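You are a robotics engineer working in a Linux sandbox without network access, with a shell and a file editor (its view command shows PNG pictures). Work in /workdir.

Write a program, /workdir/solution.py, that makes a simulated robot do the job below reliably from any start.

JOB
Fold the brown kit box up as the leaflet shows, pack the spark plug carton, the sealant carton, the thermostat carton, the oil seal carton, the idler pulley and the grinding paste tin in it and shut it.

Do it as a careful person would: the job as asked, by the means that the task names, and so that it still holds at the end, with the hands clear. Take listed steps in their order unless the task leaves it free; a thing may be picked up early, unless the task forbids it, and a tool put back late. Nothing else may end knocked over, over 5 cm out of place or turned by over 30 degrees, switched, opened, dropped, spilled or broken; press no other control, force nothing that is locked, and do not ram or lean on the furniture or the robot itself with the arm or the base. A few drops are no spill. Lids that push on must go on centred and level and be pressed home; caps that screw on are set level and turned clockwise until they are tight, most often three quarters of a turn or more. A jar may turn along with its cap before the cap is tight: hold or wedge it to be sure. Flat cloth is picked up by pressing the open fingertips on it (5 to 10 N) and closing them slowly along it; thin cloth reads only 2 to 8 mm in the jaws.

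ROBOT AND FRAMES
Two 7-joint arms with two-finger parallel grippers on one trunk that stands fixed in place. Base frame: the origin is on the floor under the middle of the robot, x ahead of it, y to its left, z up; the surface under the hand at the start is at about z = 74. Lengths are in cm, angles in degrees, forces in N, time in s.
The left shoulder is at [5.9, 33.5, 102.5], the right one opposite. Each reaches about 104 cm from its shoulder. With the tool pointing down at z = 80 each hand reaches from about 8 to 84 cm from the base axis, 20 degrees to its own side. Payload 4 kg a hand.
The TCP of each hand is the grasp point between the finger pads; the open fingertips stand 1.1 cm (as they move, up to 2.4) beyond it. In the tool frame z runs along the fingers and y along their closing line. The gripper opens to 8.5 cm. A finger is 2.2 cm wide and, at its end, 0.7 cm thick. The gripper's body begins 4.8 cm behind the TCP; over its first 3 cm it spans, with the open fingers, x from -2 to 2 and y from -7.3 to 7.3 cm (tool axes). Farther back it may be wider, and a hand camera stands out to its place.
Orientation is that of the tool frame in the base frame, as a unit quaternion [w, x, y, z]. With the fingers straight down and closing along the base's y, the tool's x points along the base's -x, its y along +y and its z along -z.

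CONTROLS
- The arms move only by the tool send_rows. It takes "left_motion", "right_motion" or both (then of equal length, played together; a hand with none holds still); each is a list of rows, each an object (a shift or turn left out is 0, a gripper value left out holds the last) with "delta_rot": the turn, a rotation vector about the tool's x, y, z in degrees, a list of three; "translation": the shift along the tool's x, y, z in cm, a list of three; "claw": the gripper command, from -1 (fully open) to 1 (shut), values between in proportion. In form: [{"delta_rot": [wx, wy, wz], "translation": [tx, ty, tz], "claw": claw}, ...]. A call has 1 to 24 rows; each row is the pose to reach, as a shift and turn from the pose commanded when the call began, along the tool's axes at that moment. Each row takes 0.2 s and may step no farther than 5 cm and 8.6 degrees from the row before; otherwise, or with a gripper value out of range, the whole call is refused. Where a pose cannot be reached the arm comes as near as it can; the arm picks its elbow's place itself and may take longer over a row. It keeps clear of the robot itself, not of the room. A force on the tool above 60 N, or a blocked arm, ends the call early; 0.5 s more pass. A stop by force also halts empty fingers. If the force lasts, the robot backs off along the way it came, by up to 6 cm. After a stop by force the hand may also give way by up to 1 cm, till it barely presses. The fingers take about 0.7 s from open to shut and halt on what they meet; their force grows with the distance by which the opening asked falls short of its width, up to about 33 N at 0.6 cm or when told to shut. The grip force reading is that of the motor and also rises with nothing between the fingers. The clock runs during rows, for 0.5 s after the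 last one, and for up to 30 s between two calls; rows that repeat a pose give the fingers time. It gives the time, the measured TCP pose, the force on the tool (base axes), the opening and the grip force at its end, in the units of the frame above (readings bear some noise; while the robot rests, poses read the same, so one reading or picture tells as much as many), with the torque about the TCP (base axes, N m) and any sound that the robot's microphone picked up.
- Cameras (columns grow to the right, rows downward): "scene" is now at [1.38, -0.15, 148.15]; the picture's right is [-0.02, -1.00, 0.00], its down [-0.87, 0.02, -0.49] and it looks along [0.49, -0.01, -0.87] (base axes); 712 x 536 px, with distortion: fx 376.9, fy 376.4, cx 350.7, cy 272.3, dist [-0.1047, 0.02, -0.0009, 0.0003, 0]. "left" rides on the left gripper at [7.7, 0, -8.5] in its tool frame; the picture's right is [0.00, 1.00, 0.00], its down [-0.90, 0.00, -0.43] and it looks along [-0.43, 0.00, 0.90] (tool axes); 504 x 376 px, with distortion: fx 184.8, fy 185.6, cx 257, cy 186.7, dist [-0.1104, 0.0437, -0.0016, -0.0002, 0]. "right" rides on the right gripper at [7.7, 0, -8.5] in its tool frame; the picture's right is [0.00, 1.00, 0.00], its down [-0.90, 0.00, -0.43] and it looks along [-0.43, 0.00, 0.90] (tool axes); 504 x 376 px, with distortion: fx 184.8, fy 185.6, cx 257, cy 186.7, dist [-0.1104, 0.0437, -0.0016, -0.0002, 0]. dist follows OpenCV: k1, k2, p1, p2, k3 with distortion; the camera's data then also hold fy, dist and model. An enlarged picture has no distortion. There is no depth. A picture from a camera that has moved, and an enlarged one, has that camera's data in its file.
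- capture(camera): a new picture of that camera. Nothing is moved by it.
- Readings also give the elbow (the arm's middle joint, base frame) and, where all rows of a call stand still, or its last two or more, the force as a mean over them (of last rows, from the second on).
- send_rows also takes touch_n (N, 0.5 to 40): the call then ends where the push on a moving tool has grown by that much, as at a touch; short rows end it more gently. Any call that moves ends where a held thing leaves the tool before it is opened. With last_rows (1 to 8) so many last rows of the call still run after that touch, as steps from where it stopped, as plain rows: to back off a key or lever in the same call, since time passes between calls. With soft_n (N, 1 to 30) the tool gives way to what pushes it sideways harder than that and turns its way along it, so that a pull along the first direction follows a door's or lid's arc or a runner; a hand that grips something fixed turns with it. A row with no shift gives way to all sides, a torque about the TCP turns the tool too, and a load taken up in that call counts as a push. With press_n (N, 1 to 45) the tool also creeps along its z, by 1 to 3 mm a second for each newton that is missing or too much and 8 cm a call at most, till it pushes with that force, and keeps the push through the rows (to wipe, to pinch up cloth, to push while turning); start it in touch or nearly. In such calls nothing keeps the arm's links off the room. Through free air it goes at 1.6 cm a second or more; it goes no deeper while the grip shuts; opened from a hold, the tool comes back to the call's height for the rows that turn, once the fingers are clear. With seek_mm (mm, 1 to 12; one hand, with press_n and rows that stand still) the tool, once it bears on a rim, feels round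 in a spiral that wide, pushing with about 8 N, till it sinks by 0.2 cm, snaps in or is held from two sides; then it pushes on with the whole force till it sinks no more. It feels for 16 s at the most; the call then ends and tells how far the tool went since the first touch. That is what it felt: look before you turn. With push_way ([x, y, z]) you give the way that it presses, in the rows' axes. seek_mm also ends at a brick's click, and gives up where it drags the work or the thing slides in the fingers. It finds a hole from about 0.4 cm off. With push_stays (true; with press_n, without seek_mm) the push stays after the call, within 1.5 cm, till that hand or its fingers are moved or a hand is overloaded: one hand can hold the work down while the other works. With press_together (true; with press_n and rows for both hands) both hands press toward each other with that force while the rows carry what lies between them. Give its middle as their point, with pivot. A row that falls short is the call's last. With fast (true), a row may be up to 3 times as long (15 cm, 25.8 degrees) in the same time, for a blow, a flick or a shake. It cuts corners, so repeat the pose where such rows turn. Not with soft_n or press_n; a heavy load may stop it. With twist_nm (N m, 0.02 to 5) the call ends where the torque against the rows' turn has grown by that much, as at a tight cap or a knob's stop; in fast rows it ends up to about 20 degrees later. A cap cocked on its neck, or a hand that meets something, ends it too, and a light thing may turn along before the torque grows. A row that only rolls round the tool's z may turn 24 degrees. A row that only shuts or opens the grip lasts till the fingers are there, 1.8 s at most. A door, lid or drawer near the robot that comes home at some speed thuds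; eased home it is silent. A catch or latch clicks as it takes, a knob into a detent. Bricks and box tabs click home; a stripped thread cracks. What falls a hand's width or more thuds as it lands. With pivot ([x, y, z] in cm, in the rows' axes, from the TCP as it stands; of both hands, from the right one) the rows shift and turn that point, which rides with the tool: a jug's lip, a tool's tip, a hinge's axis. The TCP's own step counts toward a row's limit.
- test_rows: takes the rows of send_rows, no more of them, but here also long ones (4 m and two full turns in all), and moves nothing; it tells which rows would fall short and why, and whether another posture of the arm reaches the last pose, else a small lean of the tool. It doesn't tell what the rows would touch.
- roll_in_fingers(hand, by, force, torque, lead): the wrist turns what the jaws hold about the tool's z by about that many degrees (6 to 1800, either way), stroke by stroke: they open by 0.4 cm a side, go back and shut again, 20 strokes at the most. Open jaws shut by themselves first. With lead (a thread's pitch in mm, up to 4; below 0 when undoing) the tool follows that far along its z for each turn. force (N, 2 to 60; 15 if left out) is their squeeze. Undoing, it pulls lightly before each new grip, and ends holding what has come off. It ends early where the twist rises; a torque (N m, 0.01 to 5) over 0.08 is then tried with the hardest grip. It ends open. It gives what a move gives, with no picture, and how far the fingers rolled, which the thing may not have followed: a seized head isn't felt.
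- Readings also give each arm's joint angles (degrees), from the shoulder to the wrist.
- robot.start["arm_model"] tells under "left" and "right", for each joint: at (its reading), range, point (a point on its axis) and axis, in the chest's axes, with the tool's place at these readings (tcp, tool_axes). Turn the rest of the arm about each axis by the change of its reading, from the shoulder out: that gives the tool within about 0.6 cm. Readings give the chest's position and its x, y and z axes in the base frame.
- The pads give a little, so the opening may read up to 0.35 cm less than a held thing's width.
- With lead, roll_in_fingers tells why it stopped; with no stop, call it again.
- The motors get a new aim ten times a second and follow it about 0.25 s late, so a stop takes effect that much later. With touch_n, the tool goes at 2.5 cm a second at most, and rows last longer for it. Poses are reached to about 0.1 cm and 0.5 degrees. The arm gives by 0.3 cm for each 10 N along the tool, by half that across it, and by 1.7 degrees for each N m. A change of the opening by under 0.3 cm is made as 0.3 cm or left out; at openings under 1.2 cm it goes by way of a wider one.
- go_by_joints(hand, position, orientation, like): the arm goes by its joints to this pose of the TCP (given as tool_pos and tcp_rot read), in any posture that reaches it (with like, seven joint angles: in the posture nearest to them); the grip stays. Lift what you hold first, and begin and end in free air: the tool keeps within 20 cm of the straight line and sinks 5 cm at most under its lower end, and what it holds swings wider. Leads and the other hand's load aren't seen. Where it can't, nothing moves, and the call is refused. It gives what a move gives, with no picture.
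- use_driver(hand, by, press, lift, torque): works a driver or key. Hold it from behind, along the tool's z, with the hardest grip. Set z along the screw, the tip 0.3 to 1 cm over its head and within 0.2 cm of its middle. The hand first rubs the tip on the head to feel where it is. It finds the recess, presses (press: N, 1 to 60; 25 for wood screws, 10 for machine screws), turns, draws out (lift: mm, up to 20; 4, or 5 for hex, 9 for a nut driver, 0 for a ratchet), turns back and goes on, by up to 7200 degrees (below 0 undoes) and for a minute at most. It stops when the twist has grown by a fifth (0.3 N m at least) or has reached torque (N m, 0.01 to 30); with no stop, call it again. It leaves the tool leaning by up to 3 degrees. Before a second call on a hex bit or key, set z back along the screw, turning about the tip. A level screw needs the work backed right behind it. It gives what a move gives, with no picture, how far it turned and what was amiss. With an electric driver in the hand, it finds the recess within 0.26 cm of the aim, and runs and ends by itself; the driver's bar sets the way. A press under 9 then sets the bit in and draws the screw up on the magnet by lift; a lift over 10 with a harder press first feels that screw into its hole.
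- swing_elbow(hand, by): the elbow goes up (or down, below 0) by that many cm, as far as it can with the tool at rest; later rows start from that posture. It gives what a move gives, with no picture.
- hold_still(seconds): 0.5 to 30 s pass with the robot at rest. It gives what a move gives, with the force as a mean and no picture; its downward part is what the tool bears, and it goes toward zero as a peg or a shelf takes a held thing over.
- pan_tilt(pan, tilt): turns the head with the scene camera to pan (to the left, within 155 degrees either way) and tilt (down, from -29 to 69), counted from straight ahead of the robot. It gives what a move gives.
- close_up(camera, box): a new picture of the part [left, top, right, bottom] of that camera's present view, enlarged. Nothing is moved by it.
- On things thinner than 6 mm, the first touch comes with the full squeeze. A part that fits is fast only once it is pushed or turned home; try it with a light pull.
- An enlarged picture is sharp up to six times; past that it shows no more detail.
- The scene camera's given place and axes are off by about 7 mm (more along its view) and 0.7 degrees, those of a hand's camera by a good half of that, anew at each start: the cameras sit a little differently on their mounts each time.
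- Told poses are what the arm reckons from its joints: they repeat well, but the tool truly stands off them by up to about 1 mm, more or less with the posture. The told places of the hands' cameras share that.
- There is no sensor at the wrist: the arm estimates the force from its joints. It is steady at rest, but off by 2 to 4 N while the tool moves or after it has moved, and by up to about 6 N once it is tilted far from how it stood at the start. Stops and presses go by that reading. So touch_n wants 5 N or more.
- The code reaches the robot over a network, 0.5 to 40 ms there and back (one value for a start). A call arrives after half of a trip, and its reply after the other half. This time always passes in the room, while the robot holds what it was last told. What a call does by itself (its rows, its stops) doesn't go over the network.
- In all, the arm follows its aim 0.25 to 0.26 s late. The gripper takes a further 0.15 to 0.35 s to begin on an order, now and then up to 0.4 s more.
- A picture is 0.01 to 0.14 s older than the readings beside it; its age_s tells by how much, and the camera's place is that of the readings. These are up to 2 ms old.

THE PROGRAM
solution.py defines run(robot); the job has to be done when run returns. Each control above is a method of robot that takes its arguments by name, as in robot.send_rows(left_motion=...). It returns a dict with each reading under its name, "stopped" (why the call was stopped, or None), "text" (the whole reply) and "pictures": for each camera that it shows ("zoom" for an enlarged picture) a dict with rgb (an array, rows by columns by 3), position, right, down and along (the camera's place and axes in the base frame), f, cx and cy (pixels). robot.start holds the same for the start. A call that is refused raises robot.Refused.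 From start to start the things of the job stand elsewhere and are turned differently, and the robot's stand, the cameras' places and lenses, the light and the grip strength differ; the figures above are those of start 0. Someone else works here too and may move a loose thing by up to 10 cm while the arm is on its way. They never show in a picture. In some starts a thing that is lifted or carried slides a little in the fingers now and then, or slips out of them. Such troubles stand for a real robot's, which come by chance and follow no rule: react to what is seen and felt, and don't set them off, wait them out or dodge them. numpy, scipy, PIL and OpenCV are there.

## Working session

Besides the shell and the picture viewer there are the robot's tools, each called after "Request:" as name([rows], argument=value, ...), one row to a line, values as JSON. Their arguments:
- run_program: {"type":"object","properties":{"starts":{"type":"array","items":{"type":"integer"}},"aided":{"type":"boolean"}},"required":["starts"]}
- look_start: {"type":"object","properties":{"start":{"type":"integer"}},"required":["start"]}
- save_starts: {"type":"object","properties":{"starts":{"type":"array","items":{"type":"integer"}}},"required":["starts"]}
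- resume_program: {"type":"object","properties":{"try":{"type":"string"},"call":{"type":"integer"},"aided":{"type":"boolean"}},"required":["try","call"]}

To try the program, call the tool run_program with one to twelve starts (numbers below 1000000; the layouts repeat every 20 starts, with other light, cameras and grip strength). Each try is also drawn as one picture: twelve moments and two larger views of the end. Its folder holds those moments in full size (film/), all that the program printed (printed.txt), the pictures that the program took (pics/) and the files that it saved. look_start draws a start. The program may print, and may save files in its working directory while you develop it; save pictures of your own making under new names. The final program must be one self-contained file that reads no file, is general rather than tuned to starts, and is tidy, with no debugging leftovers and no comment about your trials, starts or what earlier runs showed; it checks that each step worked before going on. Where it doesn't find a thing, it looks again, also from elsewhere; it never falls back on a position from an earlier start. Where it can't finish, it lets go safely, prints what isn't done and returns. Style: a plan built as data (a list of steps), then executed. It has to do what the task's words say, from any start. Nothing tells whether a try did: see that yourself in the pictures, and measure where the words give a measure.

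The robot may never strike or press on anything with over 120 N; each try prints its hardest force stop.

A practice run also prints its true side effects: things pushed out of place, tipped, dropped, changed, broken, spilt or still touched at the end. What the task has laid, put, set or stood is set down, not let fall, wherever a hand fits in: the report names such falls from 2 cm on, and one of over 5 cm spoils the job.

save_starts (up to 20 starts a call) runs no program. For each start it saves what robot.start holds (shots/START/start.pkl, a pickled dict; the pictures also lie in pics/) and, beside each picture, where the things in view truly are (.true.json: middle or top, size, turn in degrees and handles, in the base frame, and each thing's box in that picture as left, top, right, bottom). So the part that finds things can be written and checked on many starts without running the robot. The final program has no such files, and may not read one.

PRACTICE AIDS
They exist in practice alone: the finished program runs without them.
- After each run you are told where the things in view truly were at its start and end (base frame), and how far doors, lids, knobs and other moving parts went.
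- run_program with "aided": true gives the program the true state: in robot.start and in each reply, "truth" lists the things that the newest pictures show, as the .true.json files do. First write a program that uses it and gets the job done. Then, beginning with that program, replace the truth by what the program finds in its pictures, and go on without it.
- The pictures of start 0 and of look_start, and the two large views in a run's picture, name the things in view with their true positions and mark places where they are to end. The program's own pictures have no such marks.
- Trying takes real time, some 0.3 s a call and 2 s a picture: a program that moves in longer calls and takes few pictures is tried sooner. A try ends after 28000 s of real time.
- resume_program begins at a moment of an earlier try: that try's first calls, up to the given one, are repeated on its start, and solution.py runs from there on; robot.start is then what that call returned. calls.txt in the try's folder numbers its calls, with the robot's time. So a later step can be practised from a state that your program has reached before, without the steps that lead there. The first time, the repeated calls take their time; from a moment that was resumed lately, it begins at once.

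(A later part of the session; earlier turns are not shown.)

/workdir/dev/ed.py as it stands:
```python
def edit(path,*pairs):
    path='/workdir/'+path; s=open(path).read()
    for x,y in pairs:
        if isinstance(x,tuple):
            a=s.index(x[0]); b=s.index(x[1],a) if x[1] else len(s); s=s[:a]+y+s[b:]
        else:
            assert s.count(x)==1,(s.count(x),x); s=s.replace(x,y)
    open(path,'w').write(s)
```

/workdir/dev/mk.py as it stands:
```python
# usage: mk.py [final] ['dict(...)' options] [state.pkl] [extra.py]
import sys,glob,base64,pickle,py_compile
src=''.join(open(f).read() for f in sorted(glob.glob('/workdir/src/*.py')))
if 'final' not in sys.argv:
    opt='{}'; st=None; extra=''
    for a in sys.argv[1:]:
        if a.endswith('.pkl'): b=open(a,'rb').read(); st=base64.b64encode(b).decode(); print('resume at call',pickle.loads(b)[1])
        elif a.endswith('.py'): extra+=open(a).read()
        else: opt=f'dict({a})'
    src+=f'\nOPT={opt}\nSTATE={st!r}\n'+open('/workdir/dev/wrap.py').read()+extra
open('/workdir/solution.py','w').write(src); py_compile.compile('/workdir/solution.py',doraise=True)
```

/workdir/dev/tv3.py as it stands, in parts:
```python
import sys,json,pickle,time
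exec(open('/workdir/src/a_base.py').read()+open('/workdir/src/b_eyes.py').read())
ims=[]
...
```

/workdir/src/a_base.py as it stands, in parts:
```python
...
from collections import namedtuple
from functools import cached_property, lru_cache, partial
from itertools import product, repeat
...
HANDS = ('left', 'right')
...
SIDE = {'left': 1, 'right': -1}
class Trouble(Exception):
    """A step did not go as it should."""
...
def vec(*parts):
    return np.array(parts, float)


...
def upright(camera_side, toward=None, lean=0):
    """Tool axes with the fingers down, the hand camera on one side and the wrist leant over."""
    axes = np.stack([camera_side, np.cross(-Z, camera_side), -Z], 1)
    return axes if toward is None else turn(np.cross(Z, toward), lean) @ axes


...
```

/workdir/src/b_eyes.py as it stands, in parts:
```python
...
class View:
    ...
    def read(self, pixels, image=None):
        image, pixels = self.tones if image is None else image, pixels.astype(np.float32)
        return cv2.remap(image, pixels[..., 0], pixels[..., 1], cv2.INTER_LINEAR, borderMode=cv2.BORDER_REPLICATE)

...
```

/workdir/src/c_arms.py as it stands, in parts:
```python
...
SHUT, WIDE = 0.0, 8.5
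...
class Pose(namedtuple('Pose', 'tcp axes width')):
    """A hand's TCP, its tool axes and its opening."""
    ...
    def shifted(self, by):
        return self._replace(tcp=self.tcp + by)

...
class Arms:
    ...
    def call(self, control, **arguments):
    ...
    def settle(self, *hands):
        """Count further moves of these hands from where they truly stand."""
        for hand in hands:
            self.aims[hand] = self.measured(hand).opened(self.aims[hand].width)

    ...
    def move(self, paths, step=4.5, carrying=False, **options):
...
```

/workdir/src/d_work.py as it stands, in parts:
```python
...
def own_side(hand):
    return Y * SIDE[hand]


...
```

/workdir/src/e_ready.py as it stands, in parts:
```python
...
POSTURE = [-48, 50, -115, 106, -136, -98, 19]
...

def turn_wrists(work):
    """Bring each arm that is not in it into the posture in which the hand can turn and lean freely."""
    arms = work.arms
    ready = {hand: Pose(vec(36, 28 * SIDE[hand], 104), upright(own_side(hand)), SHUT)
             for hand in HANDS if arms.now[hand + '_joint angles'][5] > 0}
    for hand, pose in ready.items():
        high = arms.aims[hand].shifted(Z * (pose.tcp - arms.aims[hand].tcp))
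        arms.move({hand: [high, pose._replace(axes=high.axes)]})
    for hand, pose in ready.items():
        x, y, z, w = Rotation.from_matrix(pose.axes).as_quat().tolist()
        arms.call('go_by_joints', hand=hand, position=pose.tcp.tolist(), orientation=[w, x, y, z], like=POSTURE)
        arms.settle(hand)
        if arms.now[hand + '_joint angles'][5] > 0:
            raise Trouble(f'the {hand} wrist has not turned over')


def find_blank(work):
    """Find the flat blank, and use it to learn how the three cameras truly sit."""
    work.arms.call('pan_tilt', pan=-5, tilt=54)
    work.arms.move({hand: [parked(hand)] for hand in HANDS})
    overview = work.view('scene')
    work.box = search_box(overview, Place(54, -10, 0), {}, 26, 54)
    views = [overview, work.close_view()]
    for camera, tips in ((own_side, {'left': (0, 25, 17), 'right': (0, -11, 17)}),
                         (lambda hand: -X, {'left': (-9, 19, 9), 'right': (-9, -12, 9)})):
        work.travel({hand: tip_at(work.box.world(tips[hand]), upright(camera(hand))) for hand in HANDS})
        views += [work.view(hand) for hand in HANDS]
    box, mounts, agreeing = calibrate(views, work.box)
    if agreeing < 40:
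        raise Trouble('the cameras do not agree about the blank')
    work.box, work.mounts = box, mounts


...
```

```bash
cd /workdir; cat > /tmp/e.py <<'EOF'
exec(open('/workdir/dev/ed.py').read())
edit('src/e_ready.py',(('def turn_wrists(','def find_blank('),'''def turn_wrists(work):
    """Bring each arm that is not in it into the posture in which the hand can turn and lean freely."""
    def wrong(hand):
        return arms.now[hand + '_joint angles'][5] > 0

    arms = work.arms
    for hand in filter(wrong, HANDS):
        high = arms.aims[hand].shifted(Z * (104 - arms.aims[hand].tcp[2]))
        arms.move({hand: [high, Pose(vec(36, 28 * SIDE[hand], 104), high.axes, SHUT)]})
    for hand, (ahead, out) in product(HANDS, ((36, 28), (42, 31), (39, 24), (46, 28))):
        if wrong(hand):
            x, y, z, w = Rotation.from_matrix(upright(own_side(hand))).as_quat().tolist()
            with suppress(Trouble):
                arms.call('go_by_joints', hand=hand, position=[ahead, out * SIDE[hand], 104],
                          orientation=[w, x, y, z], like=POSTURE)
            arms.settle(hand)
    if any(map(wrong, HANDS)):
        raise Trouble('a wrist has not turned over')


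'''))
edit('src/a_base.py',('from functools import','from contextlib import suppress\nfrom functools import'))
EOF
python3 /tmp/e.py; grep -c "heard" runs/065_start1*/log.txt | head -12; grep -A12 "^#14" runs/065_start13[0-3]/log.txt | grep -i "click" | cut -c1-220; python3 dev/mk.py "save=1"
```

```text
runs/065_start128/log.txt:1
runs/065_start129/log.txt:1
runs/065_start130/log.txt:1
runs/065_start131/log.txt:1
runs/065_start132/log.txt:1
runs/065_start133/log.txt:1
runs/065_start134/log.txt:1
runs/065_start135/log.txt:1
runs/065_start136/log.txt:1
runs/065_start137/log.txt:1
runs/065_start138/log.txt:1
runs/065_start139/log.txt:0
runs/065_start130/log.txt-    117 257s FW=90 wt=90 iw=90 nw=89 nfe=90 nbe=88 fw=89 ffe=90 |r tip[ 4.7 -7.8  1.5] F[ 2. -5.  3.] w1.60 heard: click, click 
runs/065_start131/log.txt-    104 248s FW=90 wt=84 iw=95 nw=89 nfe=90 nbe=88 fw=89 ffe=90 |r tip[ 4.6 -7.8  1.6] F[ 2. -2.  0.] w1.60 heard: click, click 
runs/065_start132/log.txt-    124 274s FW=90 wt=88 iw=92 nw=89 nfe=90 nbe=88 fw=89 ffe=90 |r tip[ 4.5 -7.7  1.6] F[ 1. -6.  2.] w1.59 heard: click, click 
runs/065_start133/log.txt-    125 280s FW=90 wt=86 iw=93 nw=89 nfe=90 nbe=88 fw=89 ffe=90 |r tip[ 4.6 -7.8  1.6] F[ 0. -3.  2.] w1.60 heard: click, click 
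```

Request:
run_program(starts=[140,141,142,143,144,145,146,147,148,149,150,151], aided=true)

```text
start 140: the program ran to its end; ended at 621 s after 295 calls; force stops 0; side effects: none; picture: runs/067_start140/film.png
truly, at the start (base frame, cm): brown kit box middle [44.8, -8.1, 74.1], turned -21.0 degrees; spark plug carton middle [35.8, 31.9, 75.2], turned -159.0 degrees; brown kit box inside top [44.8, -8.0, 74.3], turned -21.0 degrees; sealant carton middle [56.2, 38.7, 75.1], turned 147.0 degrees; thermostat carton middle [62.9, -29.7, 75.4], turned 69.0 degrees; oil seal carton middle [32.6, -38.1, 74.9], turned -117.0 degrees; idler pulley middle [51.4, -37.9, 75.2], turned 179.0 degrees; grinding paste tin middle [42.7, 40.8, 75.2], turned 43.0 degrees; brown kit box lid flap middle [56.1, 20.7, 74.1], turned to 0.0 degrees (shut 90.0, open 0.0); brown kit box lid middle [52.5, 11.5, 74.1], turned to 0.0 degrees (shut 90.0, open 0.0); brown kit box left lid wing middle [41.2, 16.3, 74.1], turned to 0.0 degrees (shut 90.0, open 0.0); brown kit box right front ear middle [53.2, -23.0, 74.1], turned to -0.0 degrees (shut 90.0, open 0.0); brown kit box inner wall middle [38.7, -23.7, 74.1], turned to -0.0 degrees (shut 90.0, open 0.0); brown kit box wall top middle [39.7, -21.0, 74.1], turned to -0.0 degrees (shut 90.0, open 0.0); brown kit box front wall middle [40.8, -18.2, 74.1], turned to -0.0 degrees (shut 90.0, open 0.0); brown kit box back wall middle [48.7, 1.9, 74.1], turned to -0.0 degrees (shut 90.0, open 0.0)
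truly, at the end (base frame, cm): brown kit box middle [42.6, -6.5, 74.1], turned -1.0 degrees; brown kit box wall top middle [42.5, -14.3, 79.4], turned to 90.9 degrees (shut 90.0, open 0.0); brown kit box front wall middle [42.5, -14.7, 76.8], turned to 89.5 degrees (shut 90.0, open 0.0); brown kit box inner wall middle [42.5, -13.9, 76.8], turned to 88.3 degrees (shut 90.0, open 0.0); brown kit box lid flap middle [42.5, -13.5, 76.6], turned to 85.7 degrees (shut 90.0, open 0.0); brown kit box left front ear middle [34.8, -14.2, 76.8], turned to 89.6 degrees (shut 90.0, open 0.0); brown kit box lid middle [42.6, -5.8, 79.1], turned to 94.1 degrees (shut 90.0, open 0.0); brown kit box left side middle [32.0, -6.3, 76.8], turned to 89.6 degrees (shut 90.0, open 0.0); brown kit box left lid wing middle [32.5, -5.9, 77.1], turned to 91.6 degrees (shut 90.0, open 0.0); brown kit box right side middle [53.3, -6.6, 76.8], turned to 89.6 degrees (shut 90.0, open 0.0); brown kit box right lid wing middle [52.8, -6.2, 77.1], turned to 91.6 degrees (shut 90.0, open 0.0); brown kit box back wall middle [42.7, 1.8, 76.8], turned to 88.1 degrees (shut 90.0, open 0.0); brown kit box left back ear middle [35.0, 1.5, 76.8], turned to 89.5 degrees (shut 90.0, open 0.0); short boot middle [38.8, -65.2, 74.9], turned -180.0 degrees; leaflet middle [75.7, -0.2, 87.3], turned -102.0 degrees
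truly, parts that move: brown kit box lid flap turns from 90 (shut) to 0 (open) degrees: 0 at the start, 0 to 119.1 on the way, 85.7 at the end; brown kit box lid turns from 90 (shut) to 0 (open) degrees: 0 at the start, -1.8 to 94.1 on the way, 94.1 at the end; brown kit box left lid wing turns from 90 (shut) to 0 (open) degrees: 0 at the start, 0 to 162 on the way, 91.6 at the end; brown kit box right front ear turns from 90 (shut) to 0 (open) degrees: -0 at the start, -76.6 to 157.3 on the way, 89.6 at the end; brown kit box inner wall turns from 90 (shut) to 0 (open) degrees: -0 at the start, -0 to 129.3 on the way, 88.3 at the end; brown kit box wall top turns from 90 (shut) to 0 (open) degrees: -0 at the start, -1.5 to 92.6 on the way, 90.9 at the end; brown kit box front wall turns from 90 (shut) to 0 (open) degrees: -0 at the start, -0.1 to 90.5 on the way, 89.5 at the end; brown kit box back wall turns from 90 (shut) to 0 (open) degrees: -0 at the start, -0.2 to 88.3 on the way, 88.1 at the end

start 141: the program ran to its end; ended at 644 s after 312 calls; force stops 0; side effects: none; picture: runs/067_start141/film.png
truly, at the start (base frame, cm): brown kit box middle [43.4, -9.0, 74.1], turned 34.0 degrees; spark plug carton middle [35.4, 26.9, 75.2], turned 106.0 degrees; brown kit box inside top [43.3, -8.8, 74.3], turned 34.0 degrees; sealant carton middle [59.8, 19.9, 75.1], turned 33.0 degrees; thermostat carton middle [41.8, -51.0, 75.4], turned -20.0 degrees; oil seal carton middle [57.1, -33.6, 74.9], turned 37.0 degrees; idler pulley middle [71.4, -40.9, 75.2], turned 136.0 degrees; grinding paste tin middle [44.5, 31.5, 75.2], turned -20.0 degrees; brown kit box inner wall middle [52.7, -22.9, 74.1], turned to -0.0 degrees (shut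 90.0, open 0.0); brown kit box wall top middle [51.0, -20.5, 74.1], turned to -0.0 degrees (shut 90.0, open 0.0); brown kit box left front ear middle [38.3, -25.3, 74.1], turned to -0.0 degrees (shut 90.0, open 0.0); brown kit box front wall middle [49.4, -18.0, 74.1], turned to -0.0 degrees (shut 90.0, open 0.0); brown kit box right lid wing middle [41.8, 15.7, 74.1], turned to 0.0 degrees (shut 90.0, open 0.0); brown kit box right back ear middle [48.6, 7.4, 74.1], turned to 0.0 degrees (shut 90.0, open 0.0); brown kit box right side middle [54.5, -1.6, 74.1], turned to 0.0 degrees (shut 90.0, open 0.0); brown kit box left side middle [32.3, -16.3, 74.1], turned to 0.0 degrees (shut 90.0, open 0.0)
truly, at the end (base frame, cm): brown kit box middle [47.4, -8.8, 74.1], turned 2.0 degrees; brown kit box wall top middle [47.7, -16.6, 79.5], turned to 82.9 degrees (shut 90.0, open 0.0); brown kit box front wall middle [47.7, -16.9, 76.8], turned to 89.5 degrees (shut 90.0, open 0.0); brown kit box inner wall middle [47.7, -16.2, 76.9], turned to 96.2 degrees (shut 90.0, open 0.0); brown kit box lid flap middle [47.7, -15.8, 76.9], turned to 86.4 degrees (shut 90.0, open 0.0); brown kit box left front ear middle [40.0, -16.9, 76.8], turned to 89.6 degrees (shut 90.0, open 0.0); brown kit box lid middle [47.4, -8.1, 79.3], turned to 93.4 degrees (shut 90.0, open 0.0); brown kit box right lid wing middle [57.6, -8.0, 77.2], turned to 91.0 degrees (shut 90.0, open 0.0); brown kit box right side middle [58.1, -8.4, 76.8], turned to 89.5 degrees (shut 90.0, open 0.0); brown kit box left lid wing middle [37.2, -8.7, 77.2], turned to 90.2 degrees (shut 90.0, open 0.0); brown kit box left side middle [36.7, -9.1, 76.8], turned to 89.5 degrees (shut 90.0, open 0.0); brown kit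 box back wall middle [47.1, -0.5, 76.8], turned to 87.7 degrees (shut 90.0, open 0.0); brown kit box left back ear middle [39.4, -1.2, 76.8], turned to 89.7 degrees (shut 90.0, open 0.0); leaflet middle [85.3, -11.6, 87.3], turned -78.0 degrees
truly, parts that move: brown kit box inner wall turns from 90 (shut) to 0 (open) degrees: -0 at the start, -0 to 131.2 on the way, 96.2 at the end; brown kit box wall top turns from 90 (shut) to 0 (open) degrees: -0 at the start, -1.7 to 83.3 on the way, 82.9 at the end; brown kit box left front ear turns from 90 (shut) to 0 (open) degrees: -0 at the start, -78.9 to 160.1 on the way, 89.6 at the end; brown kit box front wall turns from 90 (shut) to 0 (open) degrees: -0 at the start, -0.1 to 90.5 on the way, 89.5 at the end; brown kit box right lid wing turns from 90 (shut) to 0 (open) degrees: 0 at the start, 0 to 162 on the way, 91 at the end; brown kit box right back ear turns from 90 (shut) to 0 (open) degrees: 0 at the start, -75.7 to 157.8 on the way, 87 at the end; brown kit box right side turns from 90 (shut) to 0 (open) degrees: 0 at the start, 0 to 160.3 on the way, 89.5 at the end; brown kit box left side turns from 90 (shut) to 0 (open) degrees: 0 at the start, 0 to 161.2 on the way, 89.5 at the end
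solution.py:36: RuntimeWarning: invalid value encountered in divide
  return v / np.linalg.norm(v, axis=-1, keepdims=True)

start 142: the program ran to its end; ended at 624 s after 304 calls; force stops 0; side effects: none; picture: runs/067_start142/film.png
truly, at the start (base frame, cm): brown kit box middle [43.5, -12.9, 74.1], turned 6.0 degrees; spark plug carton middle [32.0, 33.9, 75.2], turned 43.0 degrees; brown kit box inside top [43.4, -12.7, 74.3], turned 6.0 degrees; sealant carton middle [48.7, 33.9, 75.1], turned 84.0 degrees; thermostat carton middle [48.9, -40.0, 75.4], turned -173.0 degrees; oil seal carton middle [38.5, -44.3, 74.9], turned 148.0 degrees; idler pulley middle [58.8, -38.1, 75.2], turned 46.0 degrees; grinding paste tin middle [41.6, 24.8, 75.2], turned -134.0 degrees; brown kit box inner wall middle [45.3, -29.5, 74.1], turned to -0.0 degrees (shut 90.0, open 0.0); brown kit box wall top middle [45.0, -26.6, 74.1], turned to -0.0 degrees (shut 90.0, open 0.0); brown kit box front wall middle [44.6, -23.6, 74.1], turned to -0.0 degrees (shut 90.0, open 0.0); brown kit box right front ear middle [57.9, -22.1, 74.1], turned to -0.0 degrees (shut 90.0, open 0.0); brown kit box lid middle [41.2, 8.1, 74.1], turned to 0.0 degrees (shut 90.0, open 0.0); brown kit box lid flap middle [40.1, 17.9, 74.1], turned to 0.0 degrees (shut 90.0, open 0.0); brown kit box right lid wing middle [53.3, 9.8, 74.1], turned to 0.0 degrees (shut 90.0, open 0.0); brown kit box left front ear middle [31.4, -25.0, 74.1], turned to -0.0 degrees (shut 90.0, open 0.0)
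truly, at the end (base frame, cm): brown kit box middle [41.8, -15.6, 74.1], turned 5.0 degrees; brown kit box wall top middle [42.5, -23.4, 79.5], turned to 82.1 degrees (shut 90.0, open 0.0); brown kit box front wall middle [42.5, -23.7, 76.8], turned to 89.5 degrees (shut 90.0, open 0.0); brown kit box inner wall middle [42.5, -23.0, 76.9], turned to 97.1 degrees (shut 90.0, open 0.0); brown kit box lid flap middle [42.4, -22.6, 76.7], turned to 86.8 degrees (shut 90.0, open 0.0); brown kit box left front ear middle [34.8, -24.0, 76.8], turned to 89.6 degrees (shut 90.0, open 0.0); brown kit box lid middle [41.8, -14.9, 79.2], turned to 93.2 degrees (shut 90.0, open 0.0); brown kit box right lid wing middle [51.9, -14.3, 77.1], turned to 92.0 degrees (shut 90.0, open 0.0); brown kit box right side middle [52.5, -14.6, 76.8], turned to 89.5 degrees (shut 90.0, open 0.0); brown kit box left lid wing middle [31.7, -16.1, 77.1], turned to 92.0 degrees (shut 90.0, open 0.0); brown kit box left side middle [31.2, -16.5, 76.8], turned to 89.5 degrees (shut 90.0, open 0.0); brown kit box back wall middle [41.1, -7.4, 76.8], turned to 88.7 degrees (shut 90.0, open 0.0); brown kit box left back ear middle [33.5, -8.4, 76.8], turned to 89.5 degrees (shut 90.0, open 0.0); short boot middle [38.7, -70.2, 74.9], turned -180.0 degrees; leaflet middle [72.7, 4.2, 87.3], turned -86.0 degrees; short boot middle [26.8, -73.7, 74.9], turned 0.0 degrees
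truly, parts that move: brown kit box inner wall turns from 90 (shut) to 0 (open) degrees: -0 at the start, -0 to 131.5 on the way, 97.1 at the end; brown kit box wall top turns from 90 (shut) to 0 (open) degrees: -0 at the start, -1.3 to 82.3 on the way, 82.1 at the end; brown kit box front wall turns from 90 (shut) to 0 (open) degrees: -0 at the start, -0.2 to 90.5 on the way, 89.5 at the end; brown kit box right front ear turns from 90 (shut) to 0 (open) degrees: -0 at the start, -76.4 to 159.8 on the way, 89.6 at the end; brown kit box lid turns from 90 (shut) to 0 (open) degrees: 0 at the start, -1.8 to 93.2 on the way, 93.2 at the end; brown kit box lid flap turns from 90 (shut) to 0 (open) degrees: 0 at the start, 0 to 119.8 on the way, 86.8 at the end; brown kit box right lid wing turns from 90 (shut) to 0 (open) degrees: 0 at the start, 0 to 162.3 on the way, 92 at the end; brown kit box left front ear turns from 90 (shut) to 0 (open) degrees: -0 at the start, -78.9 to 162.4 on the way, 89.6 at the end
pack the thermostat carton: stopped in row 5 (right hand): the held thing left the tool; the commanded pose is now the measured one

start 143: the program ran to its end; ended at 632 s after 301 calls; force stops 0; side effects: none; picture: runs/067_start143/film.png
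truly, at the start (base frame, cm): brown kit box middle [55.3, -21.7, 74.1], turned 28.0 degrees; spark plug carton middle [51.0, 21.3, 75.2], turned -13.0 degrees; brown kit box inside top [55.2, -21.5, 74.3], turned 28.0 degrees; sealant carton middle [50.4, 32.1, 75.1], turned -15.0 degrees; thermostat carton middle [56.6, -49.1, 75.4], turned 117.0 degrees; oil seal carton middle [68.9, -42.3, 74.9], turned -153.0 degrees; idler pulley middle [63.8, -57.9, 75.2], turned -91.0 degrees; grinding paste tin middle [65.3, 28.4, 75.2], turned -121.0 degrees; brown kit box right lid wing middle [56.0, 3.0, 74.1], turned to 0.0 degrees (shut 90.0, open 0.0); brown kit box lid flap middle [40.7, 5.7, 74.1], turned to 0.0 degrees (shut 90.0, open 0.0); brown kit box lid middle [45.4, -3.0, 74.1], turned to -0.0 degrees (shut 90.0, open 0.0); brown kit box left front ear middle [48.6, -37.4, 74.1], turned to -0.0 degrees (shut 90.0, open 0.0); brown kit box right back ear middle [62.0, -5.9, 74.1], turned to 0.0 degrees (shut 90.0, open 0.0); brown kit box left side middle [43.5, -27.9, 74.1], turned to 0.0 degrees (shut 90.0, open 0.0); brown kit box back wall middle [50.2, -12.1, 74.1], turned to -0.0 degrees (shut 90.0, open 0.0); brown kit box wall top middle [61.8, -33.9, 74.1], turned to -0.0 degrees (shut 90.0, open 0.0)
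truly, at the end (base frame, cm): brown kit box middle [49.7, -9.9, 74.1], turned 1.0 degrees; brown kit box wall top middle [49.8, -17.8, 79.5], turned to 82.0 degrees (shut 90.0, open 0.0); brown kit box front wall middle [49.8, -18.1, 76.8], turned to 89.5 degrees (shut 90.0, open 0.0); brown kit box inner wall middle [49.8, -17.4, 76.9], turned to 97.2 degrees (shut 90.0, open 0.0); brown kit box lid flap middle [49.8, -16.9, 77.1], turned to 86.8 degrees (shut 90.0, open 0.0); brown kit box left front ear middle [42.1, -17.9, 76.8], turned to 89.6 degrees (shut 90.0, open 0.0); brown kit box lid middle [49.6, -9.2, 79.4], turned to 92.9 degrees (shut 90.0, open 0.0); brown kit box right lid wing middle [59.8, -9.3, 77.3], turned to 90.0 degrees (shut 90.0, open 0.0); brown kit box right side middle [60.3, -9.7, 76.8], turned to 89.4 degrees (shut 90.0, open 0.0); brown kit box left lid wing middle [39.4, -9.7, 77.3], turned to 89.1 degrees (shut 90.0, open 0.0); brown kit box left side middle [39.0, -10.1, 76.8], turned to 89.4 degrees (shut 90.0, open 0.0); brown kit box back wall middle [49.5, -1.6, 76.8], turned to 87.7 degrees (shut 90.0, open 0.0); brown kit box left back ear middle [41.7, -2.2, 76.8], turned to 89.7 degrees (shut 90.0, open 0.0); leaflet middle [87.5, -13.3, 87.3], turned -81.0 degrees
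truly, parts that move: brown kit box right lid wing turns from 90 (shut) to 0 (open) degrees: 0 at the start, 0 to 160.2 on the way, 90 at the end; brown kit box lid flap turns from 90 (shut) to 0 (open) degrees: 0 at the start, 0 to 118.1 on the way, 86.8 at the end; brown kit box lid turns from 90 (shut) to 0 (open) degrees: -0 at the start, -1.9 to 92.9 on the way, 92.9 at the end; brown kit box left front ear turns from 90 (shut) to 0 (open) degrees: -0 at the start, -77.4 to 160.6 on the way, 89.6 at the end; brown kit box right back ear turns from 90 (shut) to 0 (open) degrees: 0 at the start, -76.2 to 156.8 on the way, 86.6 at the end; brown kit box left side turns from 90 (shut) to 0 (open) degrees: 0 at the start, 0 to 160.8 on the way, 89.4 at the end; brown kit box back wall turns from 90 (shut) to 0 (open) degrees: -0 at the start, -0.1 to 87.7 on the way, 87.7 at the end; brown kit box wall top turns from 90 (shut) to 0 (open) degrees: -0 at the start, -0.8 to 82.3 on the way, 82 at the end

start 144: the program ran to its end; ended at 646 s after 320 calls; force stops 0; side effects: none; picture: runs/067_start144/film.png
truly, at the start (base frame, cm): brown kit box middle [52.6, -18.4, 74.1], turned -24.0 degrees; spark plug carton middle [41.2, 30.6, 75.2], turned -8.0 degrees; brown kit box inside top [52.7, -18.2, 74.3], turned -24.0 degrees; sealant carton middle [67.9, 24.8, 75.1], turned 10.0 degrees; thermostat carton middle [37.0, -36.9, 75.4], turned 75.0 degrees; oil seal carton middle [36.8, -50.5, 74.9], turned 4.0 degrees; idler pulley middle [57.4, -42.1, 75.2], turned 60.0 degrees; grinding paste tin middle [41.6, 8.5, 75.2], turned -104.0 degrees; brown kit box wall top middle [46.9, -31.0, 74.1], turned to -0.0 degrees (shut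 90.0, open 0.0); brown kit box inner wall middle [45.7, -33.6, 74.1], turned to -0.0 degrees (shut 90.0, open 0.0); brown kit box front wall middle [48.1, -28.2, 74.1], turned to -0.0 degrees (shut 90.0, open 0.0); brown kit box right front ear middle [60.2, -33.7, 74.1], turned to -0.0 degrees (shut 90.0, open 0.0); brown kit box right side middle [64.7, -23.9, 74.1], turned to 0.0 degrees (shut 90.0, open 0.0); brown kit box left lid wing middle [50.3, 6.2, 74.1], turned to 0.0 degrees (shut 90.0, open 0.0); brown kit box left front ear middle [36.0, -22.7, 74.1], turned to -0.0 degrees (shut 90.0, open 0.0); brown kit box left back ear middle [44.9, -3.1, 74.1], turned to 0.0 degrees (shut 90.0, open 0.0)
truly, at the end (base frame, cm): brown kit box middle [51.4, -9.8, 74.1], turned 3.0 degrees; brown kit box wall top middle [51.8, -17.6, 79.5], turned to 82.3 degrees (shut 90.0, open 0.0); brown kit box front wall middle [51.8, -18.0, 76.8], turned to 89.5 degrees (shut 90.0, open 0.0); brown kit box inner wall middle [51.8, -17.3, 76.9], turned to 96.8 degrees (shut 90.0, open 0.0); brown kit box lid flap middle [51.8, -16.8, 76.6], turned to 85.2 degrees (shut 90.0, open 0.0); brown kit box left front ear middle [44.1, -18.1, 76.8], turned to 89.6 degrees (shut 90.0, open 0.0); brown kit box lid middle [51.3, -9.1, 79.1], turned to 94.6 degrees (shut 90.0, open 0.0); brown kit box right side middle [62.0, -9.2, 76.8], turned to 89.7 degrees (shut 90.0, open 0.0); brown kit box left side middle [40.7, -10.4, 76.8], turned to 89.7 degrees (shut 90.0, open 0.0); brown kit box right lid wing middle [61.5, -8.8, 77.1], turned to 91.4 degrees (shut 90.0, open 0.0); brown kit box left lid wing middle [41.2, -9.9, 77.1], turned to 90.4 degrees (shut 90.0, open 0.0);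 brown kit box back wall middle [50.9, -1.6, 76.8], turned to 87.8 degrees (shut 90.0, open 0.0); brown kit box left back ear middle [43.2, -2.4, 76.8], turned to 89.6 degrees (shut 90.0, open 0.0); leaflet middle [88.6, -13.3, 87.3], turned -105.0 degrees; short boot middle [48.7, -70.2, 74.9], turned -180.0 degrees
truly, parts that move: brown kit box wall top turns from 90 (shut) to 0 (open) degrees: -0 at the start, -0 to 82.6 on the way, 82.3 at the end; brown kit box inner wall turns from 90 (shut) to 0 (open) degrees: -0 at the start, -0 to 127.8 on the way, 96.8 at the end; brown kit box front wall turns from 90 (shut) to 0 (open) degrees: -0 at the start, -0.1 to 90.5 on the way, 89.5 at the end; brown kit box right front ear turns from 90 (shut) to 0 (open) degrees: -0 at the start, -76.4 to 161.3 on the way, 89.6 at the end; brown kit box right side turns from 90 (shut) to 0 (open) degrees: 0 at the start, 0 to 160.5 on the way, 89.7 at the end; brown kit box left lid wing turns from 90 (shut) to 0 (open) degrees: 0 at the start, 0 to 160.5 on the way, 90.4 at the end; brown kit box left front ear turns from 90 (shut) to 0 (open) degrees: -0 at the start, -78.2 to 159.8 on the way, 89.6 at the end; brown kit box left back ear turns from 90 (shut) to 0 (open) degrees: 0 at the start, -78.1 to 161 on the way, 89.6 at the end
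pack the idler pulley: stopped in row 6 (right hand): the held thing left the tool; the commanded pose is now the measured one

start 145: the program ran to its end; ended at 182 s after 66 calls; force stops 0; side effects: none; picture: runs/067_start145/film.png
truly, at the start (base frame, cm): brown kit box middle [50.0, -20.9, 74.1], turned -12.0 degrees; spark plug carton middle [65.2, 23.8, 75.2], turned -71.0 degrees; brown kit box inside top [50.0, -20.7, 74.3], turned -12.0 degrees; sealant carton middle [54.7, 24.1, 75.1], turned -97.0 degrees; thermostat carton middle [56.2, -52.5, 75.4], turned 129.0 degrees; oil seal carton middle [43.7, -49.4, 74.9], turned 57.0 degrees; idler pulley middle [68.8, -46.6, 75.2], turned -12.0 degrees; grinding paste tin middle [45.4, 22.4, 75.2], turned 24.0 degrees; brown kit box inner wall middle [46.4, -37.3, 74.1], turned to -0.0 degrees (shut 90.0, open 0.0); brown kit box wall top middle [47.1, -34.4, 74.1], turned to -0.0 degrees (shut 90.0, open 0.0); brown kit box right front ear middle [60.7, -34.2, 74.1], turned to -0.0 degrees (shut 90.0, open 0.0); brown kit box front wall middle [47.7, -31.5, 74.1], turned to -0.0 degrees (shut 90.0, open 0.0); brown kit box left lid wing middle [42.6, 2.7, 74.1], turned to 0.0 degrees (shut 90.0, open 0.0); brown kit box lid flap middle [56.6, 9.4, 74.1], turned to 0.0 degrees (shut 90.0, open 0.0); brown kit box lid middle [54.5, -0.3, 74.1], turned to 0.0 degrees (shut 90.0, open 0.0); brown kit box right side middle [63.0, -23.7, 74.1], turned to 0.0 degrees (shut 90.0, open 0.0)
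truly, at the end (base frame, cm): brown kit box middle [49.7, -21.1, 74.1], turned -13.0 degrees; spark plug carton middle [65.2, 23.8, 75.2], turned -71.0 degrees; brown kit box inside top [49.7, -20.9, 74.3], turned -13.0 degrees; sealant carton middle [54.7, 24.1, 75.1], turned -97.0 degrees; thermostat carton middle [56.2, -52.5, 75.4], turned 129.0 degrees; oil seal carton middle [43.7, -49.4, 74.9], turned 57.0 degrees; idler pulley middle [68.8, -46.6, 75.2], turned -12.0 degrees; grinding paste tin middle [45.4, 22.4, 75.2], turned 24.0 degrees; brown kit box lid flap middle [56.6, 9.1, 74.1], turned to -0.0 degrees (shut 90.0, open 0.0); brown kit box inner wall middle [46.0, -37.4, 74.2], turned to -0.0 degrees (shut 90.0, open 0.0); brown kit box wall top middle [46.6, -34.5, 74.2], turned to -0.0 degrees (shut 90.0, open 0.0); brown kit box front wall middle [47.3, -31.6, 74.2], turned to 0.2 degrees (shut 90.0, open 0.0); brown kit box lid middle [54.4, -0.5, 74.1], turned to -0.0 degrees (shut 90.0, open 0.0); brown kit box left lid wing middle [42.5, 2.6, 74.2], turned to 0.0 degrees (shut 90.0, open 0.0); brown kit box right lid wing middle [66.4, -2.9, 74.1], turned to -0.0 degrees (shut 90.0, open 0.0); brown kit box right front ear middle [60.3, -34.5, 74.2], turned to 0.0 degrees (shut 90.0, open 0.0)
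truly, parts that move: brown kit box inner wall turns from 90 (shut) to 0 (open) degrees: -0 at the start, -0 to -0 on the way, -0 at the end; brown kit box wall top turns from 90 (shut) to 0 (open) degrees: -0 at the start, -0 to -0 on the way, -0 at the end; brown kit box right front ear turns from 90 (shut) to 0 (open) degrees: -0 at the start, -0 to -0 on the way, 0 at the end; brown kit box front wall turns from 90 (shut) to 0 (open) degrees: -0 at the start, -0 to 0.3 on the way, 0.2 at the end; brown kit box left lid wing turns from 90 (shut) to 0 (open) degrees: 0 at the start, 0 to 0 on the way, 0 at the end; brown kit box lid flap turns from 90 (shut) to 0 (open) degrees: 0 at the start, 0 to 0 on the way, -0 at the end; brown kit box lid turns from 90 (shut) to 0 (open) degrees: 0 at the start, 0 to 0 on the way, -0 at the end; brown kit box right side turns from 90 (shut) to 0 (open) degrees: 0 at the start, 0 to 0.1 on the way, 0.1 at the end
move the blank: the wall is not in the fingers
move the blank: the wall is not in the fingers
move the blank: the wall is not in the fingers
move the blank: the wall is not in the fingers
Not done: move the blank

start 146: the program ran to its end; ended at 640 s after 306 calls; force stops 0; side effects: none; picture: runs/067_start146/film.png
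truly, at the start (base frame, cm): brown kit box middle [56.6, -18.4, 74.1], turned 8.0 degrees; spark plug carton middle [78.9, 15.0, 75.2], turned 132.0 degrees; brown kit box inside top [56.6, -18.2, 74.3], turned 8.0 degrees; sealant carton middle [68.6, 20.7, 75.1], turned 109.0 degrees; thermostat carton middle [55.4, -50.5, 75.4], turned -131.0 degrees; oil seal carton middle [53.6, -59.8, 74.9], turned 144.0 degrees; idler pulley middle [82.5, -51.2, 75.2], turned -98.0 degrees; grinding paste tin middle [49.2, 21.5, 75.2], turned 164.0 degrees; brown kit box lid flap middle [52.5, 12.3, 74.1], turned to 0.0 degrees (shut 90.0, open 0.0); brown kit box lid middle [53.8, 2.6, 74.1], turned to 0.0 degrees (shut 90.0, open 0.0); brown kit box inner wall middle [58.8, -35.0, 74.1], turned to -0.0 degrees (shut 90.0, open 0.0); brown kit box right lid wing middle [65.9, 4.5, 74.1], turned to 0.0 degrees (shut 90.0, open 0.0); brown kit box left lid wing middle [41.6, 1.3, 74.1], turned to 0.0 degrees (shut 90.0, open 0.0); brown kit box wall top middle [58.4, -32.1, 74.1], turned to -0.0 degrees (shut 90.0, open 0.0); brown kit box back wall middle [55.2, -7.6, 74.1], turned to -0.0 degrees (shut 90.0, open 0.0); brown kit box front wall middle [58.0, -29.1, 74.1], turned to -0.0 degrees (shut 90.0, open 0.0)
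truly, at the end (base frame, cm): brown kit box middle [56.4, -15.0, 74.1], turned 3.0 degrees; brown kit box wall top middle [56.8, -22.8, 79.5], turned to 81.0 degrees (shut 90.0, open 0.0); brown kit box front wall middle [56.8, -23.2, 76.8], turned to 89.5 degrees (shut 90.0, open 0.0); brown kit box inner wall middle [56.8, -22.4, 77.0], turned to 98.1 degrees (shut 90.0, open 0.0); brown kit box lid flap middle [56.7, -22.0, 76.8], turned to 85.9 degrees (shut 90.0, open 0.0); brown kit box left front ear middle [49.1, -23.2, 76.8], turned to 89.6 degrees (shut 90.0, open 0.0); brown kit box lid middle [56.3, -14.3, 79.2], turned to 93.9 degrees (shut 90.0, open 0.0); brown kit box right side middle [67.0, -14.4, 76.8], turned to 89.6 degrees (shut 90.0, open 0.0); brown kit box right lid wing middle [66.5, -14.0, 77.2], turned to 90.8 degrees (shut 90.0, open 0.0); brown kit box left side middle [45.7, -15.5, 76.8], turned to 89.6 degrees (shut 90.0, open 0.0); brown kit box left lid wing middle [46.1, -15.1, 77.2], turned to 89.2 degrees (shut 90.0, open 0.0); brown kit box back wall middle [55.9, -6.7, 76.8], turned to 87.7 degrees (shut 90.0, open 0.0); brown kit box left back ear middle [48.2, -7.6, 76.8], turned to 89.8 degrees (shut 90.0, open 0.0); leaflet middle [91.1, -15.5, 87.3], turned -87.0 degrees
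truly, parts that move: brown kit box lid flap turns from 90 (shut) to 0 (open) degrees: 0 at the start, 0 to 115.4 on the way, 85.9 at the end; brown kit box lid turns from 90 (shut) to 0 (open) degrees: 0 at the start, -1.7 to 93.9 on the way, 93.9 at the end; brown kit box inner wall turns from 90 (shut) to 0 (open) degrees: -0 at the start, -0 to 126.7 on the way, 98.1 at the end; brown kit box right lid wing turns from 90 (shut) to 0 (open) degrees: 0 at the start, 0 to 162 on the way, 90.8 at the end; brown kit box left lid wing turns from 90 (shut) to 0 (open) degrees: 0 at the start, 0 to 158.5 on the way, 89.2 at the end; brown kit box wall top turns from 90 (shut) to 0 (open) degrees: -0 at the start, -0 to 81.3 on the way, 81 at the end; brown kit box back wall turns from 90 (shut) to 0 (open) degrees: -0 at the start, -0.2 to 87.8 on the way, 87.7 at the end; brown kit box front wall turns from 90 (shut) to 0 (open) degrees: -0 at the start, -0.1 to 90.5 on the way, 89.5 at the end
pack the thermostat carton: stopped in row 8 (right hand): the held thing left the tool; the commanded pose is now the measured one

start 147: the program ran to its end; ended at 107 s after 56 calls; force stops 0; side effects: none; picture: runs/067_start147/film.png
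truly, at the start (base frame, cm): brown kit box middle [55.9, 3.7, 74.1], turned 34.0 degrees; spark plug carton middle [60.8, 42.0, 75.2], turned -91.0 degrees; brown kit box inside top [55.8, 3.9, 74.3], turned 34.0 degrees; sealant carton middle [46.9, 43.8, 75.1], turned 68.0 degrees; thermostat carton middle [50.4, -29.0, 75.4], turned 66.0 degrees; oil seal carton middle [77.5, -24.1, 74.9], turned -83.0 degrees; idler pulley middle [71.6, -32.0, 75.2], turned 51.0 degrees; grinding paste tin middle [61.8, 32.8, 75.2], turned 26.0 degrees; brown kit box lid middle [44.0, 21.2, 74.1], turned to -0.0 degrees (shut 90.0, open 0.0); brown kit box right lid wing middle [53.9, 28.4, 74.1], turned to 0.0 degrees (shut 90.0, open 0.0); brown kit box back wall middle [49.8, 12.7, 74.1], turned to -0.0 degrees (shut 90.0, open 0.0); brown kit box right back ear middle [60.8, 20.1, 74.1], turned to 0.0 degrees (shut 90.0, open 0.0); brown kit box lid flap middle [38.4, 29.3, 74.1], turned to 0.0 degrees (shut 90.0, open 0.0); brown kit box left lid wing middle [33.7, 14.5, 74.1], turned to 0.0 degrees (shut 90.0, open 0.0); brown kit box left back ear middle [38.9, 5.1, 74.1], turned to 0.0 degrees (shut 90.0, open 0.0); brown kit box right side middle [66.9, 11.2, 74.1], turned to 0.0 degrees (shut 90.0, open 0.0)
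truly, at the end (base frame, cm): brown kit box middle [55.9, 3.7, 74.1], turned 34.0 degrees; spark plug carton middle [60.8, 42.0, 75.2], turned -91.0 degrees; brown kit box inside top [55.8, 3.9, 74.3], turned 34.0 degrees; sealant carton middle [46.9, 43.8, 75.1], turned 68.0 degrees; thermostat carton middle [50.4, -29.0, 75.4], turned 66.0 degrees; oil seal carton middle [77.5, -24.1, 74.9], turned -83.0 degrees; idler pulley middle [71.6, -32.0, 75.2], turned 51.0 degrees; grinding paste tin middle [61.8, 32.8, 75.2], turned 26.0 degrees; brown kit box inner wall middle [65.4, -10.1, 74.1], turned to -0.0 degrees (shut 90.0, open 0.0); brown kit box lid flap middle [38.4, 29.3, 74.1], turned to 0.0 degrees (shut 90.0, open 0.0); brown kit box wall top middle [63.7, -7.7, 74.1], turned to -0.0 degrees (shut 90.0, open 0.0); brown kit box front wall middle [62.1, -5.2, 74.1], turned to -0.0 degrees (shut 90.0, open 0.0); brown kit box lid middle [44.0, 21.2, 74.1], turned to -0.0 degrees (shut 90.0, open 0.0); brown kit box right front ear middle [73.0, 2.4, 74.1], turned to -0.0 degrees (shut 90.0, open 0.0); brown kit box left front ear middle [51.0, -12.7, 74.1], turned to -0.0 degrees (shut 90.0, open 0.0); brown kit box left lid wing middle [33.7, 14.5, 74.1], turned to 0.0 degrees (shut 90.0, open 0.0)
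truly, parts that move: brown kit box lid turns from 90 (shut) to 0 (open) degrees: -0 at the start, -0 to -0 on the way, -0 at the end; brown kit box right lid wing turns from 90 (shut) to 0 (open) degrees: 0 at the start, 0 to 0 on the way, 0 at the end; brown kit box back wall turns from 90 (shut) to 0 (open) degrees: -0 at the start, -0 to -0 on the way, -0 at the end; brown kit box right back ear turns from 90 (shut) to 0 (open) degrees: 0 at the start, 0 to 0 on the way, 0 at the end; brown kit box lid flap turns from 90 (shut) to 0 (open) degrees: 0 at the start, 0 to 0 on the way, 0 at the end; brown kit box left lid wing turns from 90 (shut) to 0 (open) degrees: 0 at the start, 0 to 0 on the way, 0 at the end; brown kit box left back ear turns from 90 (shut) to 0 (open) degrees: 0 at the start, 0 to 0 on the way, 0 at the end; brown kit box right side turns from 90 (shut) to 0 (open) degrees: 0 at the start, 0 to 0 on the way, 0 at the end
find the blank: the cameras do not agree about the blank
find the blank: the cameras do not agree about the blank
find the blank: the cameras do not agree about the blank
find the blank: the cameras do not agree about the blank
Not done: find the blank

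start 148: the program ran to its end; ended at 601 s after 290 calls; force stops 0; side effects: none; picture: runs/067_start148/film.png
truly, at the start (base frame, cm): brown kit box middle [57.3, -7.8, 74.1], turned -12.0 degrees; spark plug carton middle [50.3, 32.0, 75.2], turned -80.0 degrees; brown kit box inside top [57.3, -7.6, 74.3], turned -12.0 degrees; sealant carton middle [82.1, 26.1, 75.1], turned 116.0 degrees; thermostat carton middle [42.3, -30.4, 75.4], turned -28.0 degrees; oil seal carton middle [47.0, -42.9, 74.9], turned 136.0 degrees; idler pulley middle [72.9, -37.5, 75.2], turned 147.0 degrees; grinding paste tin middle [60.2, 37.0, 75.2], turned -136.0 degrees; brown kit box left lid wing middle [49.8, 15.8, 74.1], turned to 0.0 degrees (shut 90.0, open 0.0); brown kit box lid middle [61.7, 12.9, 74.1], turned to 0.0 degrees (shut 90.0, open 0.0); brown kit box lid flap middle [63.8, 22.5, 74.1], turned to 0.0 degrees (shut 90.0, open 0.0); brown kit box left back ear middle [46.6, 5.5, 74.1], turned to 0.0 degrees (shut 90.0, open 0.0); brown kit box inner wall middle [53.8, -24.1, 74.1], turned to -0.0 degrees (shut 90.0, open 0.0); brown kit box wall top middle [54.4, -21.3, 74.1], turned to -0.0 degrees (shut 90.0, open 0.0); brown kit box front wall middle [55.0, -18.4, 74.1], turned to -0.0 degrees (shut 90.0, open 0.0); brown kit box left front ear middle [42.0, -15.5, 74.1], turned to -0.0 degrees (shut 90.0, open 0.0)
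truly, at the end (base frame, cm): brown kit box middle [55.8, -7.8, 74.1], turned -2.0 degrees; brown kit box wall top middle [55.5, -15.7, 79.5], turned to 82.2 degrees (shut 90.0, open 0.0); brown kit box front wall middle [55.5, -16.0, 76.8], turned to 89.5 degrees (shut 90.0, open 0.0); brown kit box inner wall middle [55.5, -15.3, 76.9], turned to 96.9 degrees (shut 90.0, open 0.0); brown kit box lid flap middle [55.5, -14.8, 76.9], turned to 86.6 degrees (shut 90.0, open 0.0); brown kit box left front ear middle [47.8, -15.3, 76.8], turned to 89.6 degrees (shut 90.0, open 0.0); brown kit box lid middle [55.9, -7.1, 79.3], turned to 93.2 degrees (shut 90.0, open 0.0); brown kit box left lid wing middle [45.6, -7.0, 77.2], turned to 89.6 degrees (shut 90.0, open 0.0); brown kit box left side middle [45.2, -7.3, 76.8], turned to 89.5 degrees (shut 90.0, open 0.0); brown kit box right lid wing middle [66.0, -7.8, 77.2], turned to 89.8 degrees (shut 90.0, open 0.0); brown kit box right side middle [66.5, -8.3, 76.8], turned to 89.5 degrees (shut 90.0, open 0.0); brown kit box back wall middle [56.2, 0.4, 76.8], turned to 87.9 degrees (shut 90.0, open 0.0); brown kit box left back ear middle [48.4, 0.4, 76.8], turned to 89.5 degrees (shut 90.0, open 0.0); short boot middle [53.8, -65.2, 74.9], turned -180.0 degrees; short boot middle [41.8, -68.7, 74.9], turned 0.0 degrees
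truly, parts that move: brown kit box left lid wing turns from 90 (shut) to 0 (open) degrees: 0 at the start, 0 to 158.9 on the way, 89.6 at the end; brown kit box lid turns from 90 (shut) to 0 (open) degrees: 0 at the start, -2 to 93.2 on the way, 93.2 at the end; brown kit box lid flap turns from 90 (shut) to 0 (open) degrees: 0 at the start, 0 to 119.4 on the way, 86.6 at the end; brown kit box left back ear turns from 90 (shut) to 0 (open) degrees: 0 at the start, -77.6 to 160.9 on the way, 89.5 at the end; brown kit box inner wall turns from 90 (shut) to 0 (open) degrees: -0 at the start, -0 to 131.5 on the way, 96.9 at the end; brown kit box wall top turns from 90 (shut) to 0 (open) degrees: -0 at the start, -0 to 82.5 on the way, 82.2 at the end; brown kit box front wall turns from 90 (shut) to 0 (open) degrees: -0 at the start, -0.1 to 90.5 on the way, 89.5 at the end; brown kit box left front ear turns from 90 (shut) to 0 (open) degrees: -0 at the start, -77.6 to 159.5 on the way, 89.6 at the end

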